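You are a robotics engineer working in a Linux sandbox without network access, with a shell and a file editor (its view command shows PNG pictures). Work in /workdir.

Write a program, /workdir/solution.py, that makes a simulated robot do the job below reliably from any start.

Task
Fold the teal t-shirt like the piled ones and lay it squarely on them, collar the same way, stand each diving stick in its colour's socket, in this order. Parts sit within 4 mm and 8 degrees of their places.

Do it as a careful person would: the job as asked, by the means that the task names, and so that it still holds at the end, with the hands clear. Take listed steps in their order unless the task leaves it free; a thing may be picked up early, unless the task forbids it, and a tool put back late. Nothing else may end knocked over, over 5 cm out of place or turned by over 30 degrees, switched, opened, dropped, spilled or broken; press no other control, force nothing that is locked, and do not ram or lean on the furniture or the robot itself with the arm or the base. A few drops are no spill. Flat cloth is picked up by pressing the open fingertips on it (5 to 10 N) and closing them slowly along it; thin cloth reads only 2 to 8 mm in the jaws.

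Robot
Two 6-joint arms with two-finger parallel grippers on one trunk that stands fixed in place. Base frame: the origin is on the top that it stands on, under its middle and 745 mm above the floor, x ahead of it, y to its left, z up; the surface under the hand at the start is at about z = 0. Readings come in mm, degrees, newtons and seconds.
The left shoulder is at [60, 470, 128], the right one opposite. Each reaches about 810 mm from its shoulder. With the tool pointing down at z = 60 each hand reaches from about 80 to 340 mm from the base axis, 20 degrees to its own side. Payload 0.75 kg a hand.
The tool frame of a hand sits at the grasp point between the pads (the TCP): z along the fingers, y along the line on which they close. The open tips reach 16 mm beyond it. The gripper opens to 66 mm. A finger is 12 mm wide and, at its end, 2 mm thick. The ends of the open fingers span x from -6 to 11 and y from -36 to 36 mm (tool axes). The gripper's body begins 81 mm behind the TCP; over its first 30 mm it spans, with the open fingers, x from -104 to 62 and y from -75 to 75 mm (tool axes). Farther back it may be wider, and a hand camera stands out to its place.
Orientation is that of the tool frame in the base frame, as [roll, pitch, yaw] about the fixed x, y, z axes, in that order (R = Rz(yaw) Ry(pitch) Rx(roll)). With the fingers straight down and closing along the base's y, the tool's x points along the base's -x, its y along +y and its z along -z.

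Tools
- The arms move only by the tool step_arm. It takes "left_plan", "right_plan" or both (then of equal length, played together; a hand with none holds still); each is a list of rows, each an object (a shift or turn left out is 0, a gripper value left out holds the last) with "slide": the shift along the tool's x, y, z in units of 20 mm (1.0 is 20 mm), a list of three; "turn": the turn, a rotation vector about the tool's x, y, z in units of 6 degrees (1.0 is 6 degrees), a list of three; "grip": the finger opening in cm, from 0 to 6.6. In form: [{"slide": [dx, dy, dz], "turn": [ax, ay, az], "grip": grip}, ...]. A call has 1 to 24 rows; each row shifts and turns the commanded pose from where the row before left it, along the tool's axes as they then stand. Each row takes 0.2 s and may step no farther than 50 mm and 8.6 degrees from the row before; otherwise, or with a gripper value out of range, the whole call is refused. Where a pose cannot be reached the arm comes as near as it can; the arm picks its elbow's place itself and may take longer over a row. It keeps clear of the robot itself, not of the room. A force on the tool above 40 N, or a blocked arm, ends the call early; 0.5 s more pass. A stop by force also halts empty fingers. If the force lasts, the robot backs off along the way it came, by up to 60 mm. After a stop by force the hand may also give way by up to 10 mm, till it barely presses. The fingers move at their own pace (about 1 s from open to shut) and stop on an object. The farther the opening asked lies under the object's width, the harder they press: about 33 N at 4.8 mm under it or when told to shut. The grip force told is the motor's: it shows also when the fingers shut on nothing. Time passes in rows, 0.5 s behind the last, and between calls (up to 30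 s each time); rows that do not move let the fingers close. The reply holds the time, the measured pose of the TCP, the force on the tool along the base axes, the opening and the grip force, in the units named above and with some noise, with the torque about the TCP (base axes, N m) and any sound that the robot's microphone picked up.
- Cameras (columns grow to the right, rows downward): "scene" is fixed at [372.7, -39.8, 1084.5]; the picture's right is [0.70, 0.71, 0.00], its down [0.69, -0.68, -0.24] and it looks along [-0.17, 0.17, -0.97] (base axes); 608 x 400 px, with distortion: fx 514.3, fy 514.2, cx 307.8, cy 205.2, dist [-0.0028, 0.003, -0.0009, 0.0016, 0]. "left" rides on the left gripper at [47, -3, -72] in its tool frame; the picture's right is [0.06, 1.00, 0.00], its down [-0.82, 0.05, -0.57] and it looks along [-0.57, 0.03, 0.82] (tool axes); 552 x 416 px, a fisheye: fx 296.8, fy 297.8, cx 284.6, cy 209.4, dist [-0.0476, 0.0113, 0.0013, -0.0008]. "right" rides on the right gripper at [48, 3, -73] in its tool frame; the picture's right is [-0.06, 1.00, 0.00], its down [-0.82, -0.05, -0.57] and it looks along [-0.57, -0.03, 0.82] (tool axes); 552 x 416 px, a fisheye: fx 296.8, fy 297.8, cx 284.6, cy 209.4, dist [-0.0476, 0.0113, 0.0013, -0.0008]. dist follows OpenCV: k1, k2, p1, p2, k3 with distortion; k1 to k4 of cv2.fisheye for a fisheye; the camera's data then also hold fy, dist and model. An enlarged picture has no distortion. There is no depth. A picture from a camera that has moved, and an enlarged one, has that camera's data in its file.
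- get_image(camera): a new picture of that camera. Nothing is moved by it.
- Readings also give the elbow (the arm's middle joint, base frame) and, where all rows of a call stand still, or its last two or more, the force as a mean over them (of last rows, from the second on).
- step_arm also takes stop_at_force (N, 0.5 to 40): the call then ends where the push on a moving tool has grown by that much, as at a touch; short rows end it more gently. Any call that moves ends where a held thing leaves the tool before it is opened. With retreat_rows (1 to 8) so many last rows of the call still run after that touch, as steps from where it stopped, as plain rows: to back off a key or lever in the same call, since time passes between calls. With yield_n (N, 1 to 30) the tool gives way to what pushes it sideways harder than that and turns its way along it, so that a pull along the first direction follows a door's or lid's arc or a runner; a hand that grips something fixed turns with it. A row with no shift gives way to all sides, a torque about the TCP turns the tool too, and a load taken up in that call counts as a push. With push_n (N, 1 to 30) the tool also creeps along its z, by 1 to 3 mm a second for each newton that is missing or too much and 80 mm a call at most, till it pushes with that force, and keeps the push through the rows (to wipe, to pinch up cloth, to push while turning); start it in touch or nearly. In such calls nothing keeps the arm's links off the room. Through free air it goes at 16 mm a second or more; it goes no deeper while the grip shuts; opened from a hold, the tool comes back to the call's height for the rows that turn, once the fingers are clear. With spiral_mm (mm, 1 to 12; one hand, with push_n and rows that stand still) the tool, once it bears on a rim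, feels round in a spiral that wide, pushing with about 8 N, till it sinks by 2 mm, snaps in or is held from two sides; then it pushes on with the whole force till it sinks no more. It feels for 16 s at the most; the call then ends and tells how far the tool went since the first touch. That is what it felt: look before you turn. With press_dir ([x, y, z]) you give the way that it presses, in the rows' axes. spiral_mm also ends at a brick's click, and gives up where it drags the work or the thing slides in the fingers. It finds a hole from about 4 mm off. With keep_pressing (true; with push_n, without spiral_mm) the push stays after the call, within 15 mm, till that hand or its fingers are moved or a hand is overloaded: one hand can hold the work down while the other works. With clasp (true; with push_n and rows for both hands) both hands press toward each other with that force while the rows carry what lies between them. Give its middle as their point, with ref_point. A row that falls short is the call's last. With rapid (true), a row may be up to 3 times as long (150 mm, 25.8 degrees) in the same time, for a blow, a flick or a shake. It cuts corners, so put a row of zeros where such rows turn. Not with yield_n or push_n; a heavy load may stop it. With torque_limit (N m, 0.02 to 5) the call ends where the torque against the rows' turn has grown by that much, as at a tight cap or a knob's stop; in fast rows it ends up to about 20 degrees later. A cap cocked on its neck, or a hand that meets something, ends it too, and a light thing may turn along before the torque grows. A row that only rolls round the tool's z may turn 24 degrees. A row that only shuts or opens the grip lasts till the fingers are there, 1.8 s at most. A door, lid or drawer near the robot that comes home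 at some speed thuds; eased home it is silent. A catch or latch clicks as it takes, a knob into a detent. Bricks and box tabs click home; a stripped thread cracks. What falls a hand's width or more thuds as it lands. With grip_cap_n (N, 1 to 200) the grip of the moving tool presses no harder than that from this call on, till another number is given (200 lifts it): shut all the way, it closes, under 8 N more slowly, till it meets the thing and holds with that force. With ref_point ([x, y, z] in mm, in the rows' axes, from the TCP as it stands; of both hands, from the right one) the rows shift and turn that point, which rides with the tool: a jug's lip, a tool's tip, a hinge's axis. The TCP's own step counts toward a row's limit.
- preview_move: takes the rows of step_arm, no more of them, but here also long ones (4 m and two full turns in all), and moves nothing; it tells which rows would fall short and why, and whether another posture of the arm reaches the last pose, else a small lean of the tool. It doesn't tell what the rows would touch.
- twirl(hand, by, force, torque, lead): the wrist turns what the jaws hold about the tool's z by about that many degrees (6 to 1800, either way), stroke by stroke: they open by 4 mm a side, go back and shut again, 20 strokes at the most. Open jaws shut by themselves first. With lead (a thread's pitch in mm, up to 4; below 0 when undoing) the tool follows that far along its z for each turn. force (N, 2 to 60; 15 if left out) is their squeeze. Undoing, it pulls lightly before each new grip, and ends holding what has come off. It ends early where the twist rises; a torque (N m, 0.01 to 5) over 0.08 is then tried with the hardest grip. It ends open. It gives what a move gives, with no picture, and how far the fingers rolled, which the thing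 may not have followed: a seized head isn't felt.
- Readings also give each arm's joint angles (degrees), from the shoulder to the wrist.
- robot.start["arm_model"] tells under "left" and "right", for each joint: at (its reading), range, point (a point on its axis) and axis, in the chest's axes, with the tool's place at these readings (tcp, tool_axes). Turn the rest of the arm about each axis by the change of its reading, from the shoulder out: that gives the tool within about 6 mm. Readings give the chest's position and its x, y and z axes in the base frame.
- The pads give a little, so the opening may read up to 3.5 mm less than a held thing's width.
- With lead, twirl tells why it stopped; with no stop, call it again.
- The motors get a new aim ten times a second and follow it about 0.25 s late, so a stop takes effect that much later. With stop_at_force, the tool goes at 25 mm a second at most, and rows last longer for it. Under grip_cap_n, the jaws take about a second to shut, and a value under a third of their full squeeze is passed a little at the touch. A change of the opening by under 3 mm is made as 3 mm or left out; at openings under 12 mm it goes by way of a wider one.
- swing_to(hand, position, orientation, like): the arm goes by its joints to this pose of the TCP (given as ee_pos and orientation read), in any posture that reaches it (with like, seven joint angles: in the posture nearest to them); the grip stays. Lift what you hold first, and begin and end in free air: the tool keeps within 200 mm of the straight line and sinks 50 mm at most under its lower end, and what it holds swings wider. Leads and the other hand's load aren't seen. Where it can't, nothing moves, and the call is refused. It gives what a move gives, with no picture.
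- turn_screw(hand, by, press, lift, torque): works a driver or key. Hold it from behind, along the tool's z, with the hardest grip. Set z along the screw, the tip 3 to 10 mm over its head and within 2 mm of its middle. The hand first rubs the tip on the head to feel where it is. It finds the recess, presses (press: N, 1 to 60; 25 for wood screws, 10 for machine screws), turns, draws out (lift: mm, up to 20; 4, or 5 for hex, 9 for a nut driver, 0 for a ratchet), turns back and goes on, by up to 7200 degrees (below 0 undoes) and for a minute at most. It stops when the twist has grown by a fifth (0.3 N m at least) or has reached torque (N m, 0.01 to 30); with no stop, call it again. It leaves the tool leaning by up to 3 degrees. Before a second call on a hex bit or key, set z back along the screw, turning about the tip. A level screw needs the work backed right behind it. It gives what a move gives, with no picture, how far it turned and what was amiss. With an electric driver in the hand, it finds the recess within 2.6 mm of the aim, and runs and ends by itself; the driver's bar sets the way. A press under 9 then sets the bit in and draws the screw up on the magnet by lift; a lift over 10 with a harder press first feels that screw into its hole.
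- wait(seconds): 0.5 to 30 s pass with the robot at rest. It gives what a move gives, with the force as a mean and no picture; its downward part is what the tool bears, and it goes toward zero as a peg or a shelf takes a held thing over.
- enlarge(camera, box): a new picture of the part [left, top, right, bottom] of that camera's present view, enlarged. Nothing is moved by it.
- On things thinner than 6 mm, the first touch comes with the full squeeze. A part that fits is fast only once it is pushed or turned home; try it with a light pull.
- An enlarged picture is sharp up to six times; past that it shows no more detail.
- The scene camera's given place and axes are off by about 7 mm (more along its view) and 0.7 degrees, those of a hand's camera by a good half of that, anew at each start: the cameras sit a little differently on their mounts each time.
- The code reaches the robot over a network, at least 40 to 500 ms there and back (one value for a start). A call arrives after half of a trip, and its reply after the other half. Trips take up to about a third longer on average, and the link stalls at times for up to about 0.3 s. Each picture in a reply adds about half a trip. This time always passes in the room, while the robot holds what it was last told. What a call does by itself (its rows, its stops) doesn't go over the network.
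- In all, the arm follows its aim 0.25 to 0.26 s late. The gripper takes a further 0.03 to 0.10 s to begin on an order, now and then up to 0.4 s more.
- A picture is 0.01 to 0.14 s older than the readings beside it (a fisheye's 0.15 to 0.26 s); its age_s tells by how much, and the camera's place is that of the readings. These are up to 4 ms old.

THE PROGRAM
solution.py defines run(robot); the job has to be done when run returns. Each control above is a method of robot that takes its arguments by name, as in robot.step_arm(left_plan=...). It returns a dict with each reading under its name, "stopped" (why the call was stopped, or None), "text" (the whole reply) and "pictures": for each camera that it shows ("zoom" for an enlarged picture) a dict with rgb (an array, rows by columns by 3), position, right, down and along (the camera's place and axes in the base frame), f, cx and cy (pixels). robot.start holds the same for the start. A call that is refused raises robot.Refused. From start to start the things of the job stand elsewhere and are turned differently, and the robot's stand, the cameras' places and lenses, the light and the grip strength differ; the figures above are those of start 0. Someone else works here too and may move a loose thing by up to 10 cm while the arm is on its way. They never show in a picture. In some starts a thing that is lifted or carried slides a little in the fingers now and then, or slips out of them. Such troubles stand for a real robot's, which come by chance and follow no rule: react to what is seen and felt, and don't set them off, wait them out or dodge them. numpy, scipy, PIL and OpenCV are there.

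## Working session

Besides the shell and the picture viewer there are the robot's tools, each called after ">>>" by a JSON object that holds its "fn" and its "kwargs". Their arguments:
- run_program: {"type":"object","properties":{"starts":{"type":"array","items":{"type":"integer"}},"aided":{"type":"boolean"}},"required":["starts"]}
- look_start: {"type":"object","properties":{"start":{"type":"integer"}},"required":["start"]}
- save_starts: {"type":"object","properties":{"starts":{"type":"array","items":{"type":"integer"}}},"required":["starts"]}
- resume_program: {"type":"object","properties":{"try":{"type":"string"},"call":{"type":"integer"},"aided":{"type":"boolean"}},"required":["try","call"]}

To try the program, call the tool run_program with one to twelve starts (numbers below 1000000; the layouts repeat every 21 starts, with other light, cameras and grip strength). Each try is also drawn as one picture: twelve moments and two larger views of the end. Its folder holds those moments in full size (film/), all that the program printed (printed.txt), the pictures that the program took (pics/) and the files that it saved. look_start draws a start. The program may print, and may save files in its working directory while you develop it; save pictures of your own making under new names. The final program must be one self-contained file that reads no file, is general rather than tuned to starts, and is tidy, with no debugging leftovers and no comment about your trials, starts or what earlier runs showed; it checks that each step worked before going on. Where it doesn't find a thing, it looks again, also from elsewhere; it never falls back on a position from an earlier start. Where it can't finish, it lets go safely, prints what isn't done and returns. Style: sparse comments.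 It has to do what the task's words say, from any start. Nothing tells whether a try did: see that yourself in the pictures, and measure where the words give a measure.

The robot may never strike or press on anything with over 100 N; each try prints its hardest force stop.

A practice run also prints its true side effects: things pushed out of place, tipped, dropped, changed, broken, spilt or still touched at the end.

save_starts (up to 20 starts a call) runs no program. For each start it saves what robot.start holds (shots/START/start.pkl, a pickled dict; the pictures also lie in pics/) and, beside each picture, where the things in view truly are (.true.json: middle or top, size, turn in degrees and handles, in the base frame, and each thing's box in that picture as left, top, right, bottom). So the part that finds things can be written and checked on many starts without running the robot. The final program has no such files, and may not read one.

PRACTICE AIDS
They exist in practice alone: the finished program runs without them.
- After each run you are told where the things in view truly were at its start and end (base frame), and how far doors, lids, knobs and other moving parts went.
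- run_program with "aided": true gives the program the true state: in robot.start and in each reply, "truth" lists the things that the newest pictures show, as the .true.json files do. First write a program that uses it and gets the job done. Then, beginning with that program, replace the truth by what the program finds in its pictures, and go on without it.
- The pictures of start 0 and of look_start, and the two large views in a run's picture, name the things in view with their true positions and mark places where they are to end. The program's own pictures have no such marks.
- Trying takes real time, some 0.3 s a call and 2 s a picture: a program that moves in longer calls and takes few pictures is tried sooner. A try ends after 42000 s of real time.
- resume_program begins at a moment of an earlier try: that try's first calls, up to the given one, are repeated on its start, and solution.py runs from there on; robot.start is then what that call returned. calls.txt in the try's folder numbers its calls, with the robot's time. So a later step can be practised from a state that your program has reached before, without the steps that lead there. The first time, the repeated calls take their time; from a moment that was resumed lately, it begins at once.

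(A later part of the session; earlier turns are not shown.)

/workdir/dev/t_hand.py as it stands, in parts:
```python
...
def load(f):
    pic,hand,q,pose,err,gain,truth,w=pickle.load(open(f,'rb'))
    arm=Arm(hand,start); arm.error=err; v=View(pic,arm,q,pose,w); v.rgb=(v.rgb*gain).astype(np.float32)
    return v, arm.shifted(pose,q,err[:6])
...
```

```bash
cd /workdir/runs; awk '/\] TRANSFER/{p=1} p' 026_start261/log.txt | grep -v -E "TRUE|nudged| plan " | cut -c1-200 | head -60
```

```text
[187 t=347.9 r=4901] TRANSFER size 226.9 173.8 angle -5.2
[187 t=347.9 r=4904]   grips [-200.8, -203.0] [54.8, -59.4] free [194.8, 197.0] costs [199.0, 222.5, 247.4]
[189 t=355.1 r=4926]   hover right [1.0, 18.2, 110.7] edge off 2.0 shift [-0.0, -1.0]
[191 t=358.9 r=4937]   hover left [-2.8, 57.4, 116.6] edge off -6.3938 shift [4.8, -3.5]
[192 t=360.7 r=4962]    want left [346.8, -183.0, 16.5] at [339.8, -189.9, 27.5]
[193 t=363.3 r=5100] shut l:[357, -182, 10] F[-6, 13, 7] w8.1 g26.1 
[193 t=363.3 r=5100]    want right [340.2, -294.8, 18.9] at [338.6, -296.7, 17.4]
[194 t=365.9 r=5236] shut r:[343, -292, 9] F[-2, -1, 10] w7.6 g20.7 
[195 t=367.2 r=5304] SHORT 0 30 [[176.0, -203.0, -277.0], [173.0, -201.0, -277.0]] t: 367.2 left_ee_pos: [355.0, -168.2, 26.7] left_orientation: [-144.5, -13.9, -129.9] left_contact_force: [11.4, -24.
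[195 t=367.2 r=5304] carried l:[363, -179, 12] F[11, -25, 0] w7.8 g25.3 r:[343, -293, 12] F[1, -2, -3] w7.3 g18.7 
[199 t=374.1 r=5564] SHORT 0 5 [[26.0, 20.0, -128.0]] t: 374.1 left_ee_pos: [338.6, -134.5, 149.8] left_orientation: [-145.7, -13.6, -128.8] left_contact_force: [2.9, -6.2, -5.3] left_wrist_torque: [-
[199 t=374.1 r=5564] UPSET the shirt slipped out of the fingers
[201 t=378.3 r=5697] SHORT 0 18 [[117.0, 3.0, -291.0]] t: 378.3 left_ee_pos: [247.2, 337.5, 287.8] left_orientation: [-179.4, 0.7, 137.9] left_contact_force: [6.7, -5.2, 4.0] left_wrist_torque: [-0.28
[203 t=379.5 r=5707] SHORT 0 17 [[-34.0, -129.0, -285.0]] t: 379.5 left_ee_pos: [247.0, 337.6, 287.7] left_orientation: [-179.4, 0.6, 137.9] left_contact_force: [6.8, -4.7, 4.2] left_wrist_torque: [-0
[205 t=380.8 r=5712] SHORT 0 13 [[-89.0, 77.0, -285.0]] t: 380.8 left_ee_pos: [246.9, 337.7, 287.6] left_orientation: [-179.4, 0.6, 137.9] left_contact_force: [5.5, -4.7, 4.0] left_wrist_torque: [-0.2
[207 t=382.1 r=5717] SHORT 0 15 [[-72.0, -31.0, -285.0]] t: 382.1 left_ee_pos: [246.8, 337.9, 287.5] left_orientation: [-179.4, 0.6, 137.9] left_contact_force: [5.2, -4.6, 3.0] left_wrist_torque: [-0.
[209 t=383.5 r=5722] SHORT 0 15 [[-79.0, -32.0, -285.0]] t: 383.5 left_ee_pos: [246.7, 338.0, 287.4] left_orientation: [-179.4, 0.6, 137.9] left_contact_force: [4.0, -2.7, 4.5] left_wrist_torque: [-0.
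[211 t=384.9 r=5728] SHORT 0 15 [[-86.0, -32.0, -285.0]] t: 384.9 left_ee_pos: [246.6, 337.9, 287.5] left_orientation: [-179.4, 0.5, 137.9] left_contact_force: [4.3, -4.6, 3.0] left_wrist_torque: [-0.
[213 t=386.3 r=5734] SHORT 0 15 [[-93.0, -32.0, -285.0]] t: 386.3 left_ee_pos: [246.5, 338.0, 287.4] left_orientation: [-179.4, 0.5, 137.9] left_contact_force: [4.3, -3.5, 1.8] left_wrist_torque: [-0.
[214 t=386.3 r=5736] survey right 7 area 11616 cut 129
[214 t=386.3 r=5736]   follow None None 5.687609
[214 t=386.3 r=5736]   sides [(58, -38), (66, -47), (75, -12)] s 247.7 368.4
[214 t=386.3 r=5736] UPSET the folding came undone
[215 t=387.9 r=5740] SHORT 0 17 [[115.0, 4.0, -291.0]] t: 387.9 left_ee_pos: [246.4, 338.1, 287.4] left_orientation: [-179.4, 0.5, 137.9] left_contact_force: [4.6, -3.3, 1.6] left_wrist_torque: [-0.19
[217 t=389.1 r=5745] SHORT 0 16 [[-37.0, -127.0, -284.0]] t: 389.1 left_ee_pos: [246.3, 338.2, 287.3] left_orientation: [-179.4, 0.5, 137.9] left_contact_force: [4.7, -3.9, 3.7] left_wrist_torque: [0.
[219 t=390.3 r=5750] SHORT 0 13 [[-91.0, 79.0, -285.0]] t: 390.3 left_ee_pos: [246.2, 338.3, 287.3] left_orientation: [-179.4, 0.5, 138.0] left_contact_force: [3.4, -3.5, 2.8] left_wrist_torque: [0.11
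[221 t=391.6 r=5755] SHORT 0 14 [[-67.0, -28.0, -285.0]] t: 391.6 left_ee_pos: [246.2, 338.3, 287.3] left_orientation: [-179.4, 0.5, 138.0] left_contact_force: [2.1, -3.8, 2.9] left_wrist_torque: [0.0
[223 t=393.0 r=5760] SHORT 0 14 [[-74.0, -28.0, -285.0]] t: 393.0 left_ee_pos: [246.1, 338.4, 287.3] left_orientation: [-179.4, 0.5, 138.0] left_contact_force: [3.5, -3.3, 1.6] left_wrist_torque: [0.1
[225 t=394.4 r=5766] SHORT 0 14 [[-80.0, -29.0, -283.0]] t: 394.4 left_ee_pos: [246.0, 338.5, 287.3] left_orientation: [-179.3, 0.5, 138.0] left_contact_force: [3.4, -3.1, 1.9] left_wrist_torque: [0.0
[227 t=395.9 r=5772] SHORT 0 14 [[-86.0, -30.0, -283.0]] t: 395.9 left_ee_pos: [246.0, 338.5, 287.3] left_orientation: [-179.3, 0.5, 138.0] left_contact_force: [2.8, -3.6, 1.7] left_wrist_torque: [0.0
[228 t=395.9 r=5774] survey right 7 area 11492 cut 120
[228 t=395.9 r=5774] ATTEMPT 1
[228 t=395.9 r=5774] DRAW OUT right [419.7, -322.9] -53.1 lead [495.4, -218.3] collar 5.083843 [0, 0] over False flipped False
[229 t=397.9 r=5782] SHORT 0 6 [[-57.0, 12.0, -67.0]] t: 397.9 left_ee_pos: [245.9, 338.6, 287.3] left_orientation: [-179.3, 0.5, 138.0] left_contact_force: [2.2, -3.1, 1.7] left_wrist_torque: [0.08, 
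[230 t=397.9 r=5784]   hover right [-69.0, -3.2, 173.2] edge off 2.0 shift [0.0, 0.0]
[231 t=399.2 r=5798] SHORT 0 7 [[-57.0, 12.0, 18.0]] t: 399.2 left_ee_pos: [245.9, 338.6, 287.3] left_orientation: [-179.3, 0.5, 138.0] left_contact_force: [3.3, -2.4, 0.8] left_wrist_torque: [0.06, -
[231 t=399.2 r=5798] astray r:[342, -292, 23] F[-3, -1, -1] w54.9 g0.2 
[233 t=401.0 r=5855] SHORT 0 5 [[27.0, 21.0, -124.0]] t: 401.0 left_ee_pos: [245.8, 338.7, 287.3] left_orientation: [-179.3, 0.5, 138.0] left_contact_force: [3.1, -2.1, 1.6] left_wrist_torque: [0.07, 
[233 t=401.0 r=5855] UPSET the fingers did not take the cloth
[234 t=401.9 r=5875] SHORT 0 16 [[115.0, 5.0, -289.0]] t: 401.9 left_ee_pos: [245.8, 338.7, 287.3] left_orientation: [-179.3, 0.5, 138.0] left_contact_force: [2.5, -2.2, 0.7] left_wrist_torque: [0.07,
[236 t=403.1 r=5880] SHORT 0 16 [[-35.0, -128.0, -283.0]] t: 403.1 left_ee_pos: [245.8, 338.7, 287.3] left_orientation: [-179.3, 0.6, 138.0] left_contact_force: [2.4, -2.4, 1.2] left_wrist_torque: [0.
[238 t=404.3 r=5884] SHORT 0 12 [[-90.0, 79.0, -283.0]] t: 404.3 left_ee_pos: [245.7, 338.7, 287.4] left_orientation: [-179.3, 0.6, 138.0] left_contact_force: [1.6, -1.7, 1.7] left_wrist_torque: [0.05
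[240 t=405.8 r=5898] SHORT 0 14 [[-59.0, -30.0, -282.0]] t: 405.8 left_ee_pos: [245.7, 338.8, 287.4] left_orientation: [-179.3, 0.6, 138.0] left_contact_force: [1.5, -1.9, 1.1] left_wrist_torque: [0.0
[242 t=407.2 r=5907] SHORT 0 14 [[-66.0, -30.0, -282.0]] t: 407.2 left_ee_pos: [245.7, 338.8, 287.4] left_orientation: [-179.3, 0.6, 138.0] left_contact_force: [1.5, -2.0, 0.6] left_wrist_torque: [0.0
[244 t=408.6 r=5917] SHORT 0 14 [[-73.0, -31.0, -282.0]] t: 408.6 left_ee_pos: [245.7, 338.8, 287.4] left_orientation: [-179.3, 0.6, 138.0] left_contact_force: [1.3, -1.1, 0.3] left_wrist_torque: [0.0
[246 t=410.1 r=5922] SHORT 0 14 [[-79.0, -31.0, -282.0]] t: 410.1 left_ee_pos: [245.6, 338.8, 287.4] left_orientation: [-179.3, 0.6, 138.0] left_contact_force: [2.1, -2.7, -0.1] left_wrist_torque: [0.
[247 t=410.1 r=5924] survey right 7 area 11236 cut 112
[247 t=410.1 r=5924] DRAW OUT right [326.5, -317.5] -132.1 lead None collar 4.894306 [0, 0] over False flipped False
[248 t=412.1 r=5952] SHORT 0 9 [[-4.0, 13.0, -66.0]] t: 412.1 left_ee_pos: [245.6, 338.9, 287.5] left_orientation: [-179.3, 0.6, 138.0] left_contact_force: [1.6, -2.1, 0.1] left_wrist_torque: [0.05, -
[249 t=412.1 r=5958]   hover right [-73.8, -3.9, 173.4] edge off 2.0 shift [0.0, 0.0]
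[250 t=413.4 r=5987]    want right [344.5, -300.5, 3.6] at [342.6, -291.0, 25.3]
[251 t=416.5 r=6078] shut r:[357, -294, 8] F[-2, 0, 10] w7.0 g23.5 
[252 t=417.7 r=6132] SHORT 0 26 [[1.0, 217.0, -443.0]] t: 417.7 left_ee_pos: [245.5, 338.9, 287.6] left_orientation: [-179.3, 0.6, 138.0] left_contact_force: [1.3, -0.5, 0.6] left_wrist_torque: [0.03,
[252 t=417.7 r=6132] carried r:[349, -297, 11] F[1, -1, 0] w7.0 g23.7 
[254 t=419.9 r=6202] SHORT 0 5 [[25.0, 20.0, -132.0]] t: 419.9 left_ee_pos: [245.5, 339.0, 287.6] left_orientation: [-179.3, 0.6, 138.0] left_contact_force: [0.8, -1.0, 0.6] left_wrist_torque: [0.0, -
[254 t=419.9 r=6202] UPSET the shirt slipped out of the fingers
[255 t=421.4 r=6230] SHORT 0 17 [[126.0, -1.0, -291.0]] t: 421.4 left_ee_pos: [245.5, 339.0, 287.6] left_orientation: [-179.3, 0.6, 138.0] left_contact_force: [1.5, 0.0, 1.1] left_wrist_torque: [0.02,
[257 t=422.6 r=6240] SHORT 0 16 [[-25.0, -133.0, -285.0]] t: 422.6 left_ee_pos: [245.5, 339.0, 287.6] left_orientation: [-179.3, 0.6, 138.0] left_contact_force: [1.5, -0.9, 0.7] left_wrist_torque: [0.
[259 t=423.8 r=6249] SHORT 0 13 [[-80.0, 74.0, -285.0]] t: 423.8 left_ee_pos: [245.4, 339.2, 287.4] left_orientation: [-179.3, 0.6, 138.0] left_contact_force: [0.3, -1.5, 0.5] left_wrist_torque: [0.05
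[261 t=425.1 r=6254] SHORT 0 14 [[-41.0, 8.0, -285.0]] t: 425.1 left_ee_pos: [245.4, 339.2, 287.5] left_orientation: [-179.3, 0.7, 138.0] left_contact_force: [1.5, -1.0, 0.8] left_wrist_torque: [0.0, 
```

```bash
cd /workdir/runs; grep -E "^\[(195|201|203|229|252) .*SHORT" 026_start261/log.txt | cut -c1-1100; sed -n '193,203p' 026_start261/calls.txt | cut -c1-300; grep -c SHORT 02[1-6]_start*/log.txt | grep -v ":0"; tail -5 026_start261/log.txt | cut -c1-300
```

```text
[195 t=367.2 r=5304] SHORT 0 30 [[176.0, -203.0, -277.0], [173.0, -201.0, -277.0]] t: 367.2 left_ee_pos: [355.0, -168.2, 26.7] left_orientation: [-144.5, -13.9, -129.9] left_contact_force: [11.4, -24.9, 0.2] left_wrist_torque: [0.31, 0.31, -0.09] left_width: 7.8 left_grasp_force: 25.3 left_joint angles: [66.6, 58.1, 0.0, 41.7, -7.2, 42.9, 124.7] left_elbow: [174.1, 207.1, 236.0] right_ee_pos: [333.6, -295.5, 24.2] right_orientation: [145.4, -15.0, 104.2] right_contact_force: [0.8, -2.4, -2.6] right_wrist_torque: [0.31, -0.17, 0.05] right_width: 7.3 right_grasp_force: 18.7 right_joint angles: [31.2, -4.5, 0.0, 150.5, -32.2, -4.0, 144.6] right_elbow: [90.9, -451.0, 431.9] right hand out of reach, approached as far as the arm can: row 1 (row 1: the arm can't take that pose from this posture; short by 18.0 mm and 4.0 degrees) left joints allow a turn about the tool's z of: [300.0, -50.0] right joints allow a turn about the tool's z of: [40.0, -340.0] chest position: [0.1, 
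[201 t=378.3 r=5697] SHORT 0 18 [[117.0, 3.0, -291.0]] t: 378.3 left_ee_pos: [247.2, 337.5, 287.8] left_orientation: [-179.4, 0.7, 137.9] left_contact_force: [6.7, -5.2, 4.0] left_wrist_torque: [-0.28, -0.23, 0.01] left_width: 65.5 left_grasp_force: 0.0 left_joint angles: [34.7, -23.8, 0.0, 102.0, 0.7, 101.2, -7.3] left_elbow: [5.0, 508.0, 427.0] right_ee_pos: [335.5, -297.0, 33.5] right_orientation: [144.7, -14.8, 103.8] right_contact_force: [9.3, 4.7, -2.3] right_wrist_torque: [-0.15, 0.13, -0.22] right_width: 65.8 right_grasp_force: 0.0 right_joint angles: [31.2, -6.5, 0.0, 150.2, -45.4, -2.2, 158.0] right_elbow: [82.1, -457.0, 433.0] right hand out of reach, approached as far as the arm can: row 1 (row 1: joint 6 at its end (1 is at the shoulder); short by 17.0 mm and 7.0 degrees) right joints allow a turn about the tool's z of: [20.0, -360.0] chest position: [0.1, 0.0, 128.1] chest axes: [[1.0, 0.0, 0.0], [0.0, 1.0, 0.0], [0.0, 0.0, 1.0
[203 t=379.5 r=5707] SHORT 0 17 [[-34.0, -129.0, -285.0]] t: 379.5 left_ee_pos: [247.0, 337.6, 287.7] left_orientation: [-179.4, 0.6, 137.9] left_contact_force: [6.8, -4.7, 4.2] left_wrist_torque: [-0.28, -0.19, 0.05] left_width: 65.5 left_grasp_force: 0.0 left_joint angles: [34.7, -23.8, 0.0, 102.1, 0.7, 101.2, -7.3] left_elbow: [5.0, 508.0, 427.0] right_ee_pos: [335.1, -296.5, 33.4] right_orientation: [144.7, -14.4, 104.5] right_contact_force: [6.9, 1.3, -1.4] right_wrist_torque: [0.03, 0.01, -0.12] right_width: 65.8 right_grasp_force: 0.0 right_joint angles: [31.2, -6.5, 0.0, 150.2, -50.6, -2.2, 162.4] right_elbow: [81.1, -457.1, 432.9] right hand out of reach, approached as far as the arm can: row 1 (row 1: joint 6 at its end (1 is at the shoulder); short by 17.0 mm and 7.0 degrees) right joints allow a turn about the tool's z of: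 [20.0, -360.0] chest position: [0.1, 0.0, 128.1] chest axes: [[1.0, 0.0, 0.0], [0.0, 1.0, 0.0], [0.0, 0.0, 1.0]
[229 t=397.9 r=5782] SHORT 0 6 [[-57.0, 12.0, -67.0]] t: 397.9 left_ee_pos: [245.9, 338.6, 287.3] left_orientation: [-179.3, 0.5, 138.0] left_contact_force: [2.2, -3.1, 1.7] left_wrist_torque: [0.08, -0.04, 0.04] left_width: 65.5 left_grasp_force: 0.1 left_joint angles: [34.6, -24.0, 0.0, 102.3, 0.7, 101.3, -7.3] left_elbow: [4.0, 508.0, 425.8] right_ee_pos: [333.6, -294.8, 35.2] right_orientation: [143.4, -11.0, 111.2] right_contact_force: [1.0, -1.3, -1.9] right_wrist_torque: [0.07, 0.0, 0.11] right_width: 54.9 right_grasp_force: 0.1 right_joint angles: [30.9, -7.0, 0.0, 150.2, -69.0, -3.2, 173.2] right_elbow: [80.0, -458.1, 432.9] right hand out of reach, approached as far as the arm can: row 1 (row 1: joint 6 at its end (1 is at the shoulder); short by 15.0 mm and 7.0 degrees) right joints allow a turn about the tool's z of: [10.0, -360.0] chest position: [0.1, 0.0, 128.1] chest axes: [[1.0, 0.0, 0.0], [0.0, 1.0, 0.0], [0.0, 0.0, 1.0]]
[252 t=417.7 r=6132] SHORT 0 26 [[1.0, 217.0, -443.0]] t: 417.7 left_ee_pos: [245.5, 338.9, 287.6] left_orientation: [-179.3, 0.6, 138.0] left_contact_force: [1.3, -0.5, 0.6] left_wrist_torque: [0.03, 0.0, 0.05] left_width: 65.5 left_grasp_force: 0.0 left_joint angles: [34.6, -24.1, 0.0, 102.4, 0.8, 101.3, -7.3] left_elbow: [4.1, 508.9, 425.9] right_ee_pos: [340.1, -299.7, 22.5] right_orientation: [145.1, -12.4, 107.4] right_contact_force: [1.3, -1.4, -0.1] right_wrist_torque: [0.35, -0.16, 0.11] right_width: 7.0 right_grasp_force: 23.7 right_joint angles: [29.4, -3.6, 0.0, 149.5, -49.9, -4.1, 156.7] right_elbow: [96.2, -450.1, 430.9] right hand out of reach, approached as far as the arm can: row 1 (row 1: the arm can't take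 that pose from this posture; short by 9.0 mm and 3.0 degrees) right joints allow a turn about the tool's z of: [20.0, -350.0] chest position: [0.1, 0.0, 128.1] chest axes: [[1.0, 0.0, 0.0], [0.0, 1.0, 0.0], [0.0, 0.0, 1.
193 363.3 s step_arm
194 365.9 s step_arm
195 367.2 s step_arm
196 369.5 s step_arm
197 371.2 s step_arm
198 372.9 s step_arm
199 374.1 s step_arm
200 377.4 s step_arm
201 378.3 s step_arm
202 378.5 s get_image
203 379.5 s step_arm
023_start192/log.txt:2
023_start194/log.txt:1
023_start198/log.txt:1
024_start213/log.txt:1
024_start227/log.txt:1
024_start230/log.txt:1
025_start243/log.txt:1
025_start244/log.txt:2
026_start254/log.txt:1
026_start259/log.txt:4
026_start261/log.txt:118
026_start263/log.txt:1
026_start269/log.txt:1
[596 t=845.9 r=10640] check yellow 100.0
[596 t=845.9 r=10640] check red 100.0
[596 t=845.9 r=10640] check pink 100.0
[596 t=845.9 r=10640] check green 100.0
[598 t=850.1 r=10649] END [('teal t-shirt', [314.0, -199.0, 16.0], None), ('red diving stick', [346.0, 260.0, 66.0], 0), ('yellow diving stick', [296.0, 260.0, 66.0], 0), ('green diving stick', [246.0, 259.0, 66.0], 0), ('blue diving stick', [346.0, 211.0, 66.0], 0), ('pink diving stick', [296.0, 21
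```

```bash
cd /workdir/runs; for f in 023_start192 023_start194 023_start198 024_start213 024_start227 024_start230 025_start243 025_start244 026_start254 026_start259 026_start263; do grep SHORT $f/log.txt | python3 -c "
import sys,re
for l in sys.stdin:
    print('$f'[-3:], l[:l.index(' t: ')][:90], re.findall(r'(left|right)_joint angles: (\[.*?\])',l), re.findall(r'(?:right|left) hand out of.*?\)|stopped in.*?;',l))
"; done | cut -c1-420; grep -E "order|survey|plan purple|find" 026_start255/log.txt | tail -8 | cut -c1-200; awk -F'[][ ]' '$2>=343 && $2<=378' 026_start255/log.txt | cut -c1-160 | tail -15
```

```text
192 [324 t=592.2 r=7969] SHORT 0 22 [[-404.0, -100.0, -316.0], [-217.0, 18.0, -310.0]] [('left', '[80.2, 39.2, 0.0, 51.3, -7.4, 73.5, 35.7]'), ('right', '[29.6, 0.4, 0.0, 106.4, 1.0, 73.6, 75.9]')] ['stopped in row 4 (left hand): the held thing left the tool;']
192 [610 t=1070.7 r=12843] SHORT 0 4 [[-3.0, 0.0, -22.0]] [('left', '[1.2, 7.5, 0.0, 106.6, 52.6, 64.3, -98.3]'), ('right', '[-38.5, -25.8, 0.0, 106.5, 2.6, 98.9, -0.1]')] ['stopped in row 4 (left hand): the held thing left the tool;']
194 [126 t=224.0 r=2177] SHORT 0 9 [[-60.0, 76.0, 15.0]] [('left', '[33.8, -24.0, 0.0, 103.7, 0.0, 99.0, -8.9]'), ('right', '[46.7, 39.7, 0.0, 62.1, 2.4, 81.8, 25.8]')] ['stopped in row 4 (right hand): the held thing left the tool;']
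198 [376 t=644.3 r=8724] SHORT 0 27 [[-418.0, -174.0, -421.0], [-321.0, -97.0, -402.0]] [('left', '[85.4, 56.3, 0.0, 43.7, 13.7, 46.3, -1.5]'), ('right', '[14.2, -14.1, 0.0, 140.9, -0.8, 54.2, 49.6]')] ['stopped in row 3 (right hand): the held thing left the tool;']
213 [237 t=413.5 r=7131] SHORT 0 23 [[-444.0, -103.0, -340.0], [-217.0, 25.0, -337.0]] [('left', '[83.0, 38.6, 0.0, 57.6, -2.9, 65.8, 19.5]'), ('right', '[29.8, 3.0, 0.0, 108.8, 1.1, 69.2, 71.7]')] ['stopped in row 4 (right hand): the held thing left the tool;']
227 [359 t=658.5 r=10482] SHORT 0 4 [[-1.0, 1.0, -9.0]] [('left', '[23.6, -0.3, 0.0, 106.8, -22.6, 86.5, 114.7]'), ('right', '[-35.5, -26.0, 0.0, 104.8, -1.1, 96.9, 2.0]')] ['stopped in row 4 (left hand): the held thing left the tool;']
230 [198 t=351.8 r=6678] SHORT 0 23 [[52.0, 353.0, -140.0]] [('left', '[36.9, -22.9, 0.0, 103.1, 0.9, 99.2, -4.3]'), ('right', '[49.2, -24.8, 0.0, 116.6, -32.6, 22.4, 28.2]')] ['stopped in row 15 (right hand): the held thing left the tool;']
243 [177 t=301.1 r=5901] SHORT 0 25 [[-350.0, -81.0, -34.0], [-381.0, -78.0, -39.0]] [('left', '[82.3, 60.4, 0.0, 36.3, 8.4, 46.4, -8.2]'), ('right', '[27.0, -3.8, 0.0, 148.3, 25.8, 63.9, 27.1]')] ["right hand out of reach, approached as far as the arm can: row 1 (row 1: the arm would meet the robot's body; short by 5.0 mm and 8.0 degrees)"]
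244 [147 t=251.7 r=4458] SHORT 0 17 [[-338.0, 9.0, 6.0], [-340.0, 1.0, 22.0]] [('left', '[75.7, 31.9, 0.0, 86.6, 29.4, 30.9, -48.1]'), ('right', '[61.8, -19.5, 0.0, 145.3, 15.5, 38.2, 142.0]')] ['stopped in row 3 (right hand): the held thing left the tool;']
244 [216 t=382.6 r=7210] SHORT 0 22 [[-196.0, 657.0, -283.0]] [('left', '[35.4, -22.7, 0.0, 102.6, 2.1, 101.8, -10.7]'), ('right', '[78.4, 30.3, 0.0, 53.0, 10.0, 67.9, 138.2]')] ['stopped in row 7 (right hand): the held thing left the tool;']
254 [82 t=169.7 r=1803] SHORT 0 12 [[-60.0, -137.0, 5.0]] [('left', '[33.7, -24.3, 0.0, 102.4, 4.6, 100.4, -6.5]'), ('right', '[78.6, -10.7, 0.0, 129.3, 3.1, 62.9, -71.9]')] ['stopped in row 3 (right hand): the held thing left the tool;']
259 [400 t=742.2 r=10309] SHORT 0 4 [[-1.0, -1.0, -21.0]] [('left', '[28.5, 26.3, 0.0, 70.8, 23.1, 76.9, -66.7]'), ('right', '[-37.5, -27.0, 0.0, 105.9, 1.2, 102.3, 1.4]')] ['stopped in row 4 (left hand): the held thing left the tool;']
259 [411 t=761.5 r=10364] SHORT 0 4 [[-4.0, 2.0, -85.0]] [('left', '[18.6, 34.3, 0.0, 78.2, 48.5, 69.2, -95.3]'), ('right', '[-37.5, -27.0, 0.0, 105.8, 1.2, 102.3, 1.4]')] ['stopped in row 3 (left hand): the held thing left the tool;']
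259 [419 t=775.6 r=10398] SHORT 0 4 [[-5.0, -4.0, -16.0]] [('left', '[-12.0, 1.3, 0.0, 114.4, 46.2, 79.2, -110.0]'), ('right', '[-37.5, -26.9, 0.0, 105.8, 1.2, 102.4, 1.4]')] ['stopped in row 4 (left hand): the held thing left the tool;']
259 [454 t=827.0 r=10553] SHORT 0 4 [[-2.0, 2.0, -23.0]] [('left', '[32.8, 46.7, 0.0, 42.7, -37.2, 118.4, 123.7]'), ('right', '[-37.5, -26.9, 0.0, 105.8, 1.2, 102.4, 1.4]')] ['stopped in row 4 (left hand): the held thing left the tool;']
263 [238 t=500.7 r=7697] SHORT 0 27 [[-375.0, -233.0, -404.0], [-282.0, -161.0, -374.0]] [('left', '[84.6, 52.5, 0.0, 44.9, 2.9, 51.0, 13.2]'), ('right', '[18.9, -7.5, 0.0, 129.6, -1.1, 61.6, -118.4]')] ['stopped in row 4 (right hand): the held thing left the tool;']
[345 t=629.0 r=9633] order ['purple', 'green', 'pink', 'yellow', 'blue', 'red'] [6.3, 11.2, 9.1, 17.9, 10.1, 18.9]
[345 t=629.0 r=9633] order ['purple', 'green', 'pink', 'yellow', 'blue'] [6.3, 11.2, 9.1, 18.9, 18.8]
[345 t=629.0 r=9633] order ['purple', 'green', 'pink', 'blue'] [6.3, 18.9, 13.2, 18.8]
[345 t=629.0 r=9634] order ['purple', 'pink', 'blue'] [15.1, 17.8, 18.8]
[345 t=629.0 r=9634] order ['purple', 'pink'] [15.1, 18.9]
[345 t=629.0 r=9634] order ['purple'] [18.9]
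[476 t=817.4 r=10229] order ['purple'] [6.0]
[500 t=846.0 r=10311] order ['purple'] [6.0]
[345 t=629.0 r=9633] order ['purple', 'green', 'pink', 'yellow', 'blue', 'red'] [6.3, 11.2, 9.1, 17.9, 10.1, 18.9]
[345 t=629.0 r=9633] order ['purple', 'green', 'pink', 'yellow', 'blue'] [6.3, 11.2, 9.1, 18.9, 18.8]
[345 t=629.0 r=9633] order ['purple', 'green', 'pink', 'blue'] [6.3, 18.9, 13.2, 18.8]
[345 t=629.0 r=9634] order ['purple', 'pink', 'blue'] [15.1, 17.8, 18.8]
[345 t=629.0 r=9634] order ['purple', 'pink'] [15.1, 18.9]
[345 t=629.0 r=9634] order ['purple'] [18.9]
[369 t=659.9 r=9722] plan pink [-27, -29, -16, -13, 12, 9, 6, 3]
[371 t=664.6 r=9733] over l:[362, 298, 19] F[2, 1, 6] w36.1 g0.0 
[372 t=664.6 r=9735]   there pink [100.0, 0.0]
[373 t=666.8 r=9740] touch l:[363, 297, 4] F[-6, 1, 12] w36.5 g1.4 
[374 t=668.0 r=9744] shut l:[360, 296, 4] F[-8, 3, 14] w17.5 g33.1 
[375 t=669.4 r=9748] lifted l:[358, 297, 145] F[0, 0, -8] w17.5 g33.3 
[377 t=674.7 r=9764] high l:[216, 252, 236] F[1, -1, 4] w17.5 g32.8 
[378 t=674.7 r=9766]   in hand [1.4, -0.2, -1.5] 0.4 [True, True]
[378 t=674.7 r=9766]   mouth [-0.0, 1.8] 0.6864826
```

```bash
cd /workdir/runs; tail -1 026_start255/log.txt | cut -c1-900; python3 - <<'EOF'
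import pickle,glob,re
for n in (3,347,349,351):
    try:
        tr=pickle.load(open(f'026_start255/v{n:03d}.pkl','rb'))[6] if False else None
    except Exception as e: print(e)
EOF
awk -F'[][ ]' '$2>=392 && $2<=425' 026_start259/log.txt | grep -v -E "nudged|order" | cut -c1-170; ls 026_start255/pics | sed -n '1,400p' | grep -E "^3(4|5)" | head
```

```text
[526 t=878.6 r=10402] END [('teal t-shirt', [325.0, -159.0, 15.0], None), ('red diving stick', [296.0, 309.0, 66.0], 180), ('yellow diving stick', [245.0, 309.0, 66.0], 0), ('green diving stick', [196.0, 310.0, 66.0], 0), ('blue diving stick', [297.0, 259.0, 66.0], 0), ('pink diving stick', [245.0, 258.0, 66.0], 0), ('purple diving stick', [384.0, -13.0, 8.0], 90), ('folded white t-shirt', [212.0, 83.0, 31.0], 0), ('diving stick stand', [245.0, 284.0, 18.0], 0), ('folded orange t-shirt', [210.0, 89.0, 10.0], 0)]
[394 t=732.3 r=10283] plan purple [0, 7, 11, 6]
[396 t=736.7 r=10293] over l:[479, 152, 20] F[2, -1, 5] w36.0 g0.1 
[397 t=736.7 r=10295]   there purple [100.0, 0.0]
[398 t=739.0 r=10300] touch l:[479, 153, 2] F[1, 1, 10] w36.4 g0.7 
[399 t=740.1 r=10304] shut l:[480, 153, 2] F[-6, 4, 8] w17.5 g28.7 
[400 t=742.2 r=10309] STOP l:[479, 152, 135] F[4, -1, 2] w0.0 g21.3 stopped in row 4 (left hand): the held thing left the tool; the commanded pose is now the measured one
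[400 t=742.2 r=10309] SHORT 0 4 [[-1.0, -1.0, -21.0]] t: 742.2 left_ee_pos: [468.7, 160.9, 150.0] left_orientation: [-175.3, 23.1, 90.0] left_contact_force: [3.6, -1.2, 2
[400 t=742.2 r=10309] lifted l:[479, 152, 135] F[4, -1, 2] w0.0 g21.3 stopped in row 4 (left hand): the held thing left the tool; the commanded pose is now the measured o
[404 t=747.6 r=10326] plan purple [1, -2, -4, -7]
[406 t=752.4 r=10337] over l:[516, 162, 20] F[2, 1, 5] w36.0 g0.0 
[407 t=754.4 r=10343] touch l:[518, 161, 20] F[1, 0, 9] w36.0 g0.4 
[408 t=756.5 r=10350] touch l:[518, 161, 20] F[-1, 0, 10] w36.0 g0.3 
[409 t=758.6 r=10356] touch l:[518, 160, 20] F[-1, 1, 10] w36.0 g0.3 
[410 t=759.9 r=10359] shut l:[517, 161, 15] F[-1, 0, 9] w13.6 g29.2 
[411 t=761.5 r=10364] STOP l:[512, 164, 72] F[0, 0, 0] w0.0 g22.6 stopped in row 3 (left hand): the held thing left the tool; the commanded pose is now the measured one
[411 t=761.5 r=10364] SHORT 0 4 [[-4.0, 2.0, -85.0]] t: 761.5 left_ee_pos: [502.0, 173.3, 86.4] left_orientation: [-173.9, 44.6, 87.4] left_contact_force: [0.2, 0.1, 0.5]
[411 t=761.5 r=10364] lifted l:[512, 164, 72] F[0, 0, 0] w0.0 g22.6 stopped in row 3 (left hand): the held thing left the tool; the commanded pose is now the measured one
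[413 t=765.0 r=10374] plan pink [-12, 11, 10, 7, 19, 15, 11, 7]
[415 t=770.1 r=10384] over l:[410, 394, 17] F[1, 0, 4] w36.0 g0.0 
[416 t=770.1 r=10386]   there pink [100.0, 0.0]
[417 t=772.4 r=10390] touch l:[410, 394, 5] F[-4, 3, 17] w37.1 g3.0 
[418 t=773.5 r=10393] shut l:[410, 394, 5] F[-5, 2, 17] w17.5 g28.8 
[419 t=775.6 r=10398] STOP l:[405, 390, 143] F[1, 0, 1] w0.0 g22.6 stopped in row 4 (left hand): the held thing left the tool; the commanded pose is now the measured one
[419 t=775.6 r=10398] SHORT 0 4 [[-5.0, -4.0, -16.0]] t: 775.6 left_ee_pos: [393.9, 396.3, 157.7] left_orientation: [-174.3, 45.8, 99.8] left_contact_force: [0.9, 0.3, 1.
[419 t=775.6 r=10398] lifted l:[405, 390, 143] F[1, 0, 1] w0.0 g22.6 stopped in row 4 (left hand): the held thing left the tool; the commanded pose is now the measured on
[423 t=780.6 r=10413] plan pink [-3, -3, -7, -10, 19, 15, 11, 7]
347_right.json
347_right.png
349_right.json
349_right.png
351_right.json
351_right.png
353_right.json
353_right.png
355_right.json
355_right.png
```

```bash
cd /workdir/dev; python t_seq.py 6 026:253:1 026:255:1 026:263:1 026:266:1 026:269:1; for s in 253 255 263 266 269; do echo == $s; awk '/ATTEMPT 1/{p=1} p' ../runs/026_start$s/log.txt | grep -E "FETCH|DRAW OUT|DIAGONAL|\] HEM |UPSET|\] collar|any collar|  body" | cut -c1-170; done
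```

```text
== 253
[195 t=386.4 r=4967] DRAW OUT right [109.6, 151.8] 136.2 lead [94.7, 140.5] collar 3.3599584 [0, 0] over True flipped True
[212 t=419.2 r=5704] DIAGONAL [388.0, -180.0] [365.7, -562.8] 352.9
[229 t=452.2 r=6205] collar None 7.2149835 square 39.2 area 84496.0
[229 t=452.2 r=6205] HEM [120.3, -242.8] [262.4, -417.3] 225.1 half 117.5
[252 t=498.3 r=6796] collar None 5.031855 square -0.4 area 95424.0
[252 t=498.3 r=6796]   any collar None 4.2716036
[252 t=498.3 r=6796] HEM [128.9, -65.7] [127.0, -318.1] 252.4 half 128.0
[275 t=546.9 r=7453] collar None 5.076504 square -2.6 area 87252.0
[275 t=546.9 r=7453]   any collar None 3.9768405
[275 t=546.9 r=7453] DRAW OUT right [137.0, -336.5] -140.7 lead None collar 3.9768405 [2, 0] over False flipped False
[290 t=578.7 r=7949] DIAGONAL [376.7, -152.2] [353.7, -587.4] 398.9
[309 t=614.1 r=8437] DRAW OUT right [306.9, -389.7] -89.8 lead [314.9, -379.1] collar 3.316661 [0, 0] over False flipped False
[322 t=640.2 r=8893] DIAGONAL [367.0, -166.0] [305.5, -516.8] 324.6
== 255
[194 t=360.7 r=5266] DRAW OUT right [97.8, 131.5] 154.7 lead [86.5, 111.3] collar 3.3075752 [1, 1] over True flipped True
[208 t=387.7 r=5880] DIAGONAL [404.0, -152.0] [347.2, -556.5] 378.6
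[230 t=423.3 r=6406] DRAW OUT right [80.4, -333.5] -147.9 lead [418.3, 82.6] collar 3.8824928 [6, 1] over False flipped False
[243 t=450.2 r=6898] DIAGONAL [371.6, -129.3] [287.3, -558.4] 398.8
[262 t=483.2 r=7309] collar None inf square 48.6 area 74112.0
[262 t=483.2 r=7309] HEM [159.9, -143.6] [362.1, -321.9] 269.6 half 128.0
[286 t=525.4 r=7932] collar (array([ 526.99271454, -157.72520749]), -1.6774793752885344, np.float64(394.2082404110048), np.float64(4.891981173006936)) 4.145686 square 0.4
[286 t=525.4 r=7932]   any collar None 3.5828357
[286 t=525.4 r=7932] HEM [133.2, -49.5] [135.2, -333.2] 283.8 half 130.9
[311 t=567.6 r=8684] collar None 5.173154 square 2.2 area 105252.0
[311 t=567.6 r=8684]   any collar None 3.779878
[311 t=567.6 r=8684] DRAW OUT right [447.5, -328.7] -48.9 lead None collar 3.779878 [0, 0] over False flipped False
[324 t=591.1 r=9073] DIAGONAL [373.0, -155.0] [325.0, -561.0] 374.0
== 263
[198 t=413.9 r=6389] DRAW OUT right [128.1, 96.9] -162.0 lead [134.6, 78.5] collar 2.5413964 [4, 2] over True flipped True
[210 t=441.5 r=6950] DIAGONAL [406.6, -106.0] [490.2, -490.6] 363.3
[229 t=480.5 r=7443] collar None 5.089252 square 48.8 area 82568.0
[229 t=480.5 r=7443] HEM [108.5, -222.6] [312.7, -401.3] 271.4 half 128.0
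[242 t=507.0 r=7794] UPSET the shirt slipped out of the fingers
[249 t=518.2 r=7826]   any collar None 4.123119
[249 t=518.2 r=7826] DRAW OUT right [495.7, -68.5] 29.8 lead [494.2, -67.3] collar 4.123119 [0, 0] over False flipped False
[261 t=543.3 r=8262] DIAGONAL [403.3, -106.9] [342.9, -528.4] 392.3
[278 t=579.0 r=8827] collar None 7.1320343 square 36.5 area 82508.0
[278 t=579.0 r=8827] HEM [145.3, -184.0] [310.7, -407.3] 277.9 half 128.0
[295 t=621.0 r=9571] UPSET the shirt slipped out of the fingers
== 266
[200 t=388.7 r=5277] DRAW OUT right [153.6, 135.3] 156.6 lead [145.0, 115.0] collar 3.300748 [1, 1] over True flipped True
[213 t=415.8 r=5891] DIAGONAL [420.1, -100.0] [373.2, -497.6] 369.4
[230 t=448.3 r=6454] DRAW OUT right [510.6, -102.8] 34.5 lead [495.5, -95.1] collar 4.200896 [0, 0] over False flipped False
[242 t=471.3 r=6910] DIAGONAL [393.0, -116.0] [368.7, -461.1] 312.5
[259 t=509.7 r=7600] DRAW OUT right [229.7, -416.0] -120.1 lead [266.4, -422.3] collar 3.503395 [0, 0] over False flipped False
[271 t=536.9 r=8035] DIAGONAL [396.8, -103.7] [368.2, -545.9] 410.7
[290 t=573.0 r=8553] collar None 7.0965624 square 32.8 area 89428.0
[290 t=573.0 r=8553] HEM [118.7, -170.8] [282.7, -425.8] 303.2 half 139.0
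[313 t=616.2 r=9219] collar None 5.1983867 square -0.3 area 128608.0
[313 t=616.2 r=9219]   any collar None 3.8494053
[313 t=616.2 r=9219] HEM [136.0, -30.0] [134.5, -340.5] 310.5 half 139.0
== 269
[193 t=389.4 r=5342] DRAW OUT right [14.7, 296.7] 130.1 lead [-18.1, 297.1] collar 4.1762013 [18, 148] over True flipped False
[206 t=421.1 r=6079] DIAGONAL [411.9, -114.0] [475.0, -321.0] 188.2
[224 t=460.4 r=6959] UPSET the shirt slipped out of the fingers
[231 t=469.4 r=6996] DRAW OUT right [439.8, -89.5] 22.8 lead [383.5, -110.3] collar 3.5938375 [0, 0] over False flipped False
[243 t=492.3 r=7353] DIAGONAL [400.1, -124.7] [372.9, -550.8] 384.9
[262 t=526.8 r=7883] collar None inf square 77.0 area 65384.0
[262 t=526.8 r=7883] HEM [146.3, -256.9] [399.6, -315.2] 259.9 half 128.0
[285 t=572.1 r=8456] collar None 5.3907285 square 5.0 area 117808.0
[285 t=572.1 r=8456]   any collar None 3.648771
[285 t=572.1 r=8456] HEM [84.9, -13.4] [107.9, -276.8] 264.4 half 128.0
[309 t=617.0 r=9104] collar None 5.2862678 square 2.1 area 118356.0
[309 t=617.0 r=9104]   any collar None 4.0521393
[309 t=617.0 r=9104] DRAW OUT right [99.3, -23.4] 141.0 lead None collar 4.0521393 [0, 0] over False flipped False
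[322 t=642.8 r=9513] DIAGONAL [418.7, -116.2] [348.0, -522.0] 359.5
```

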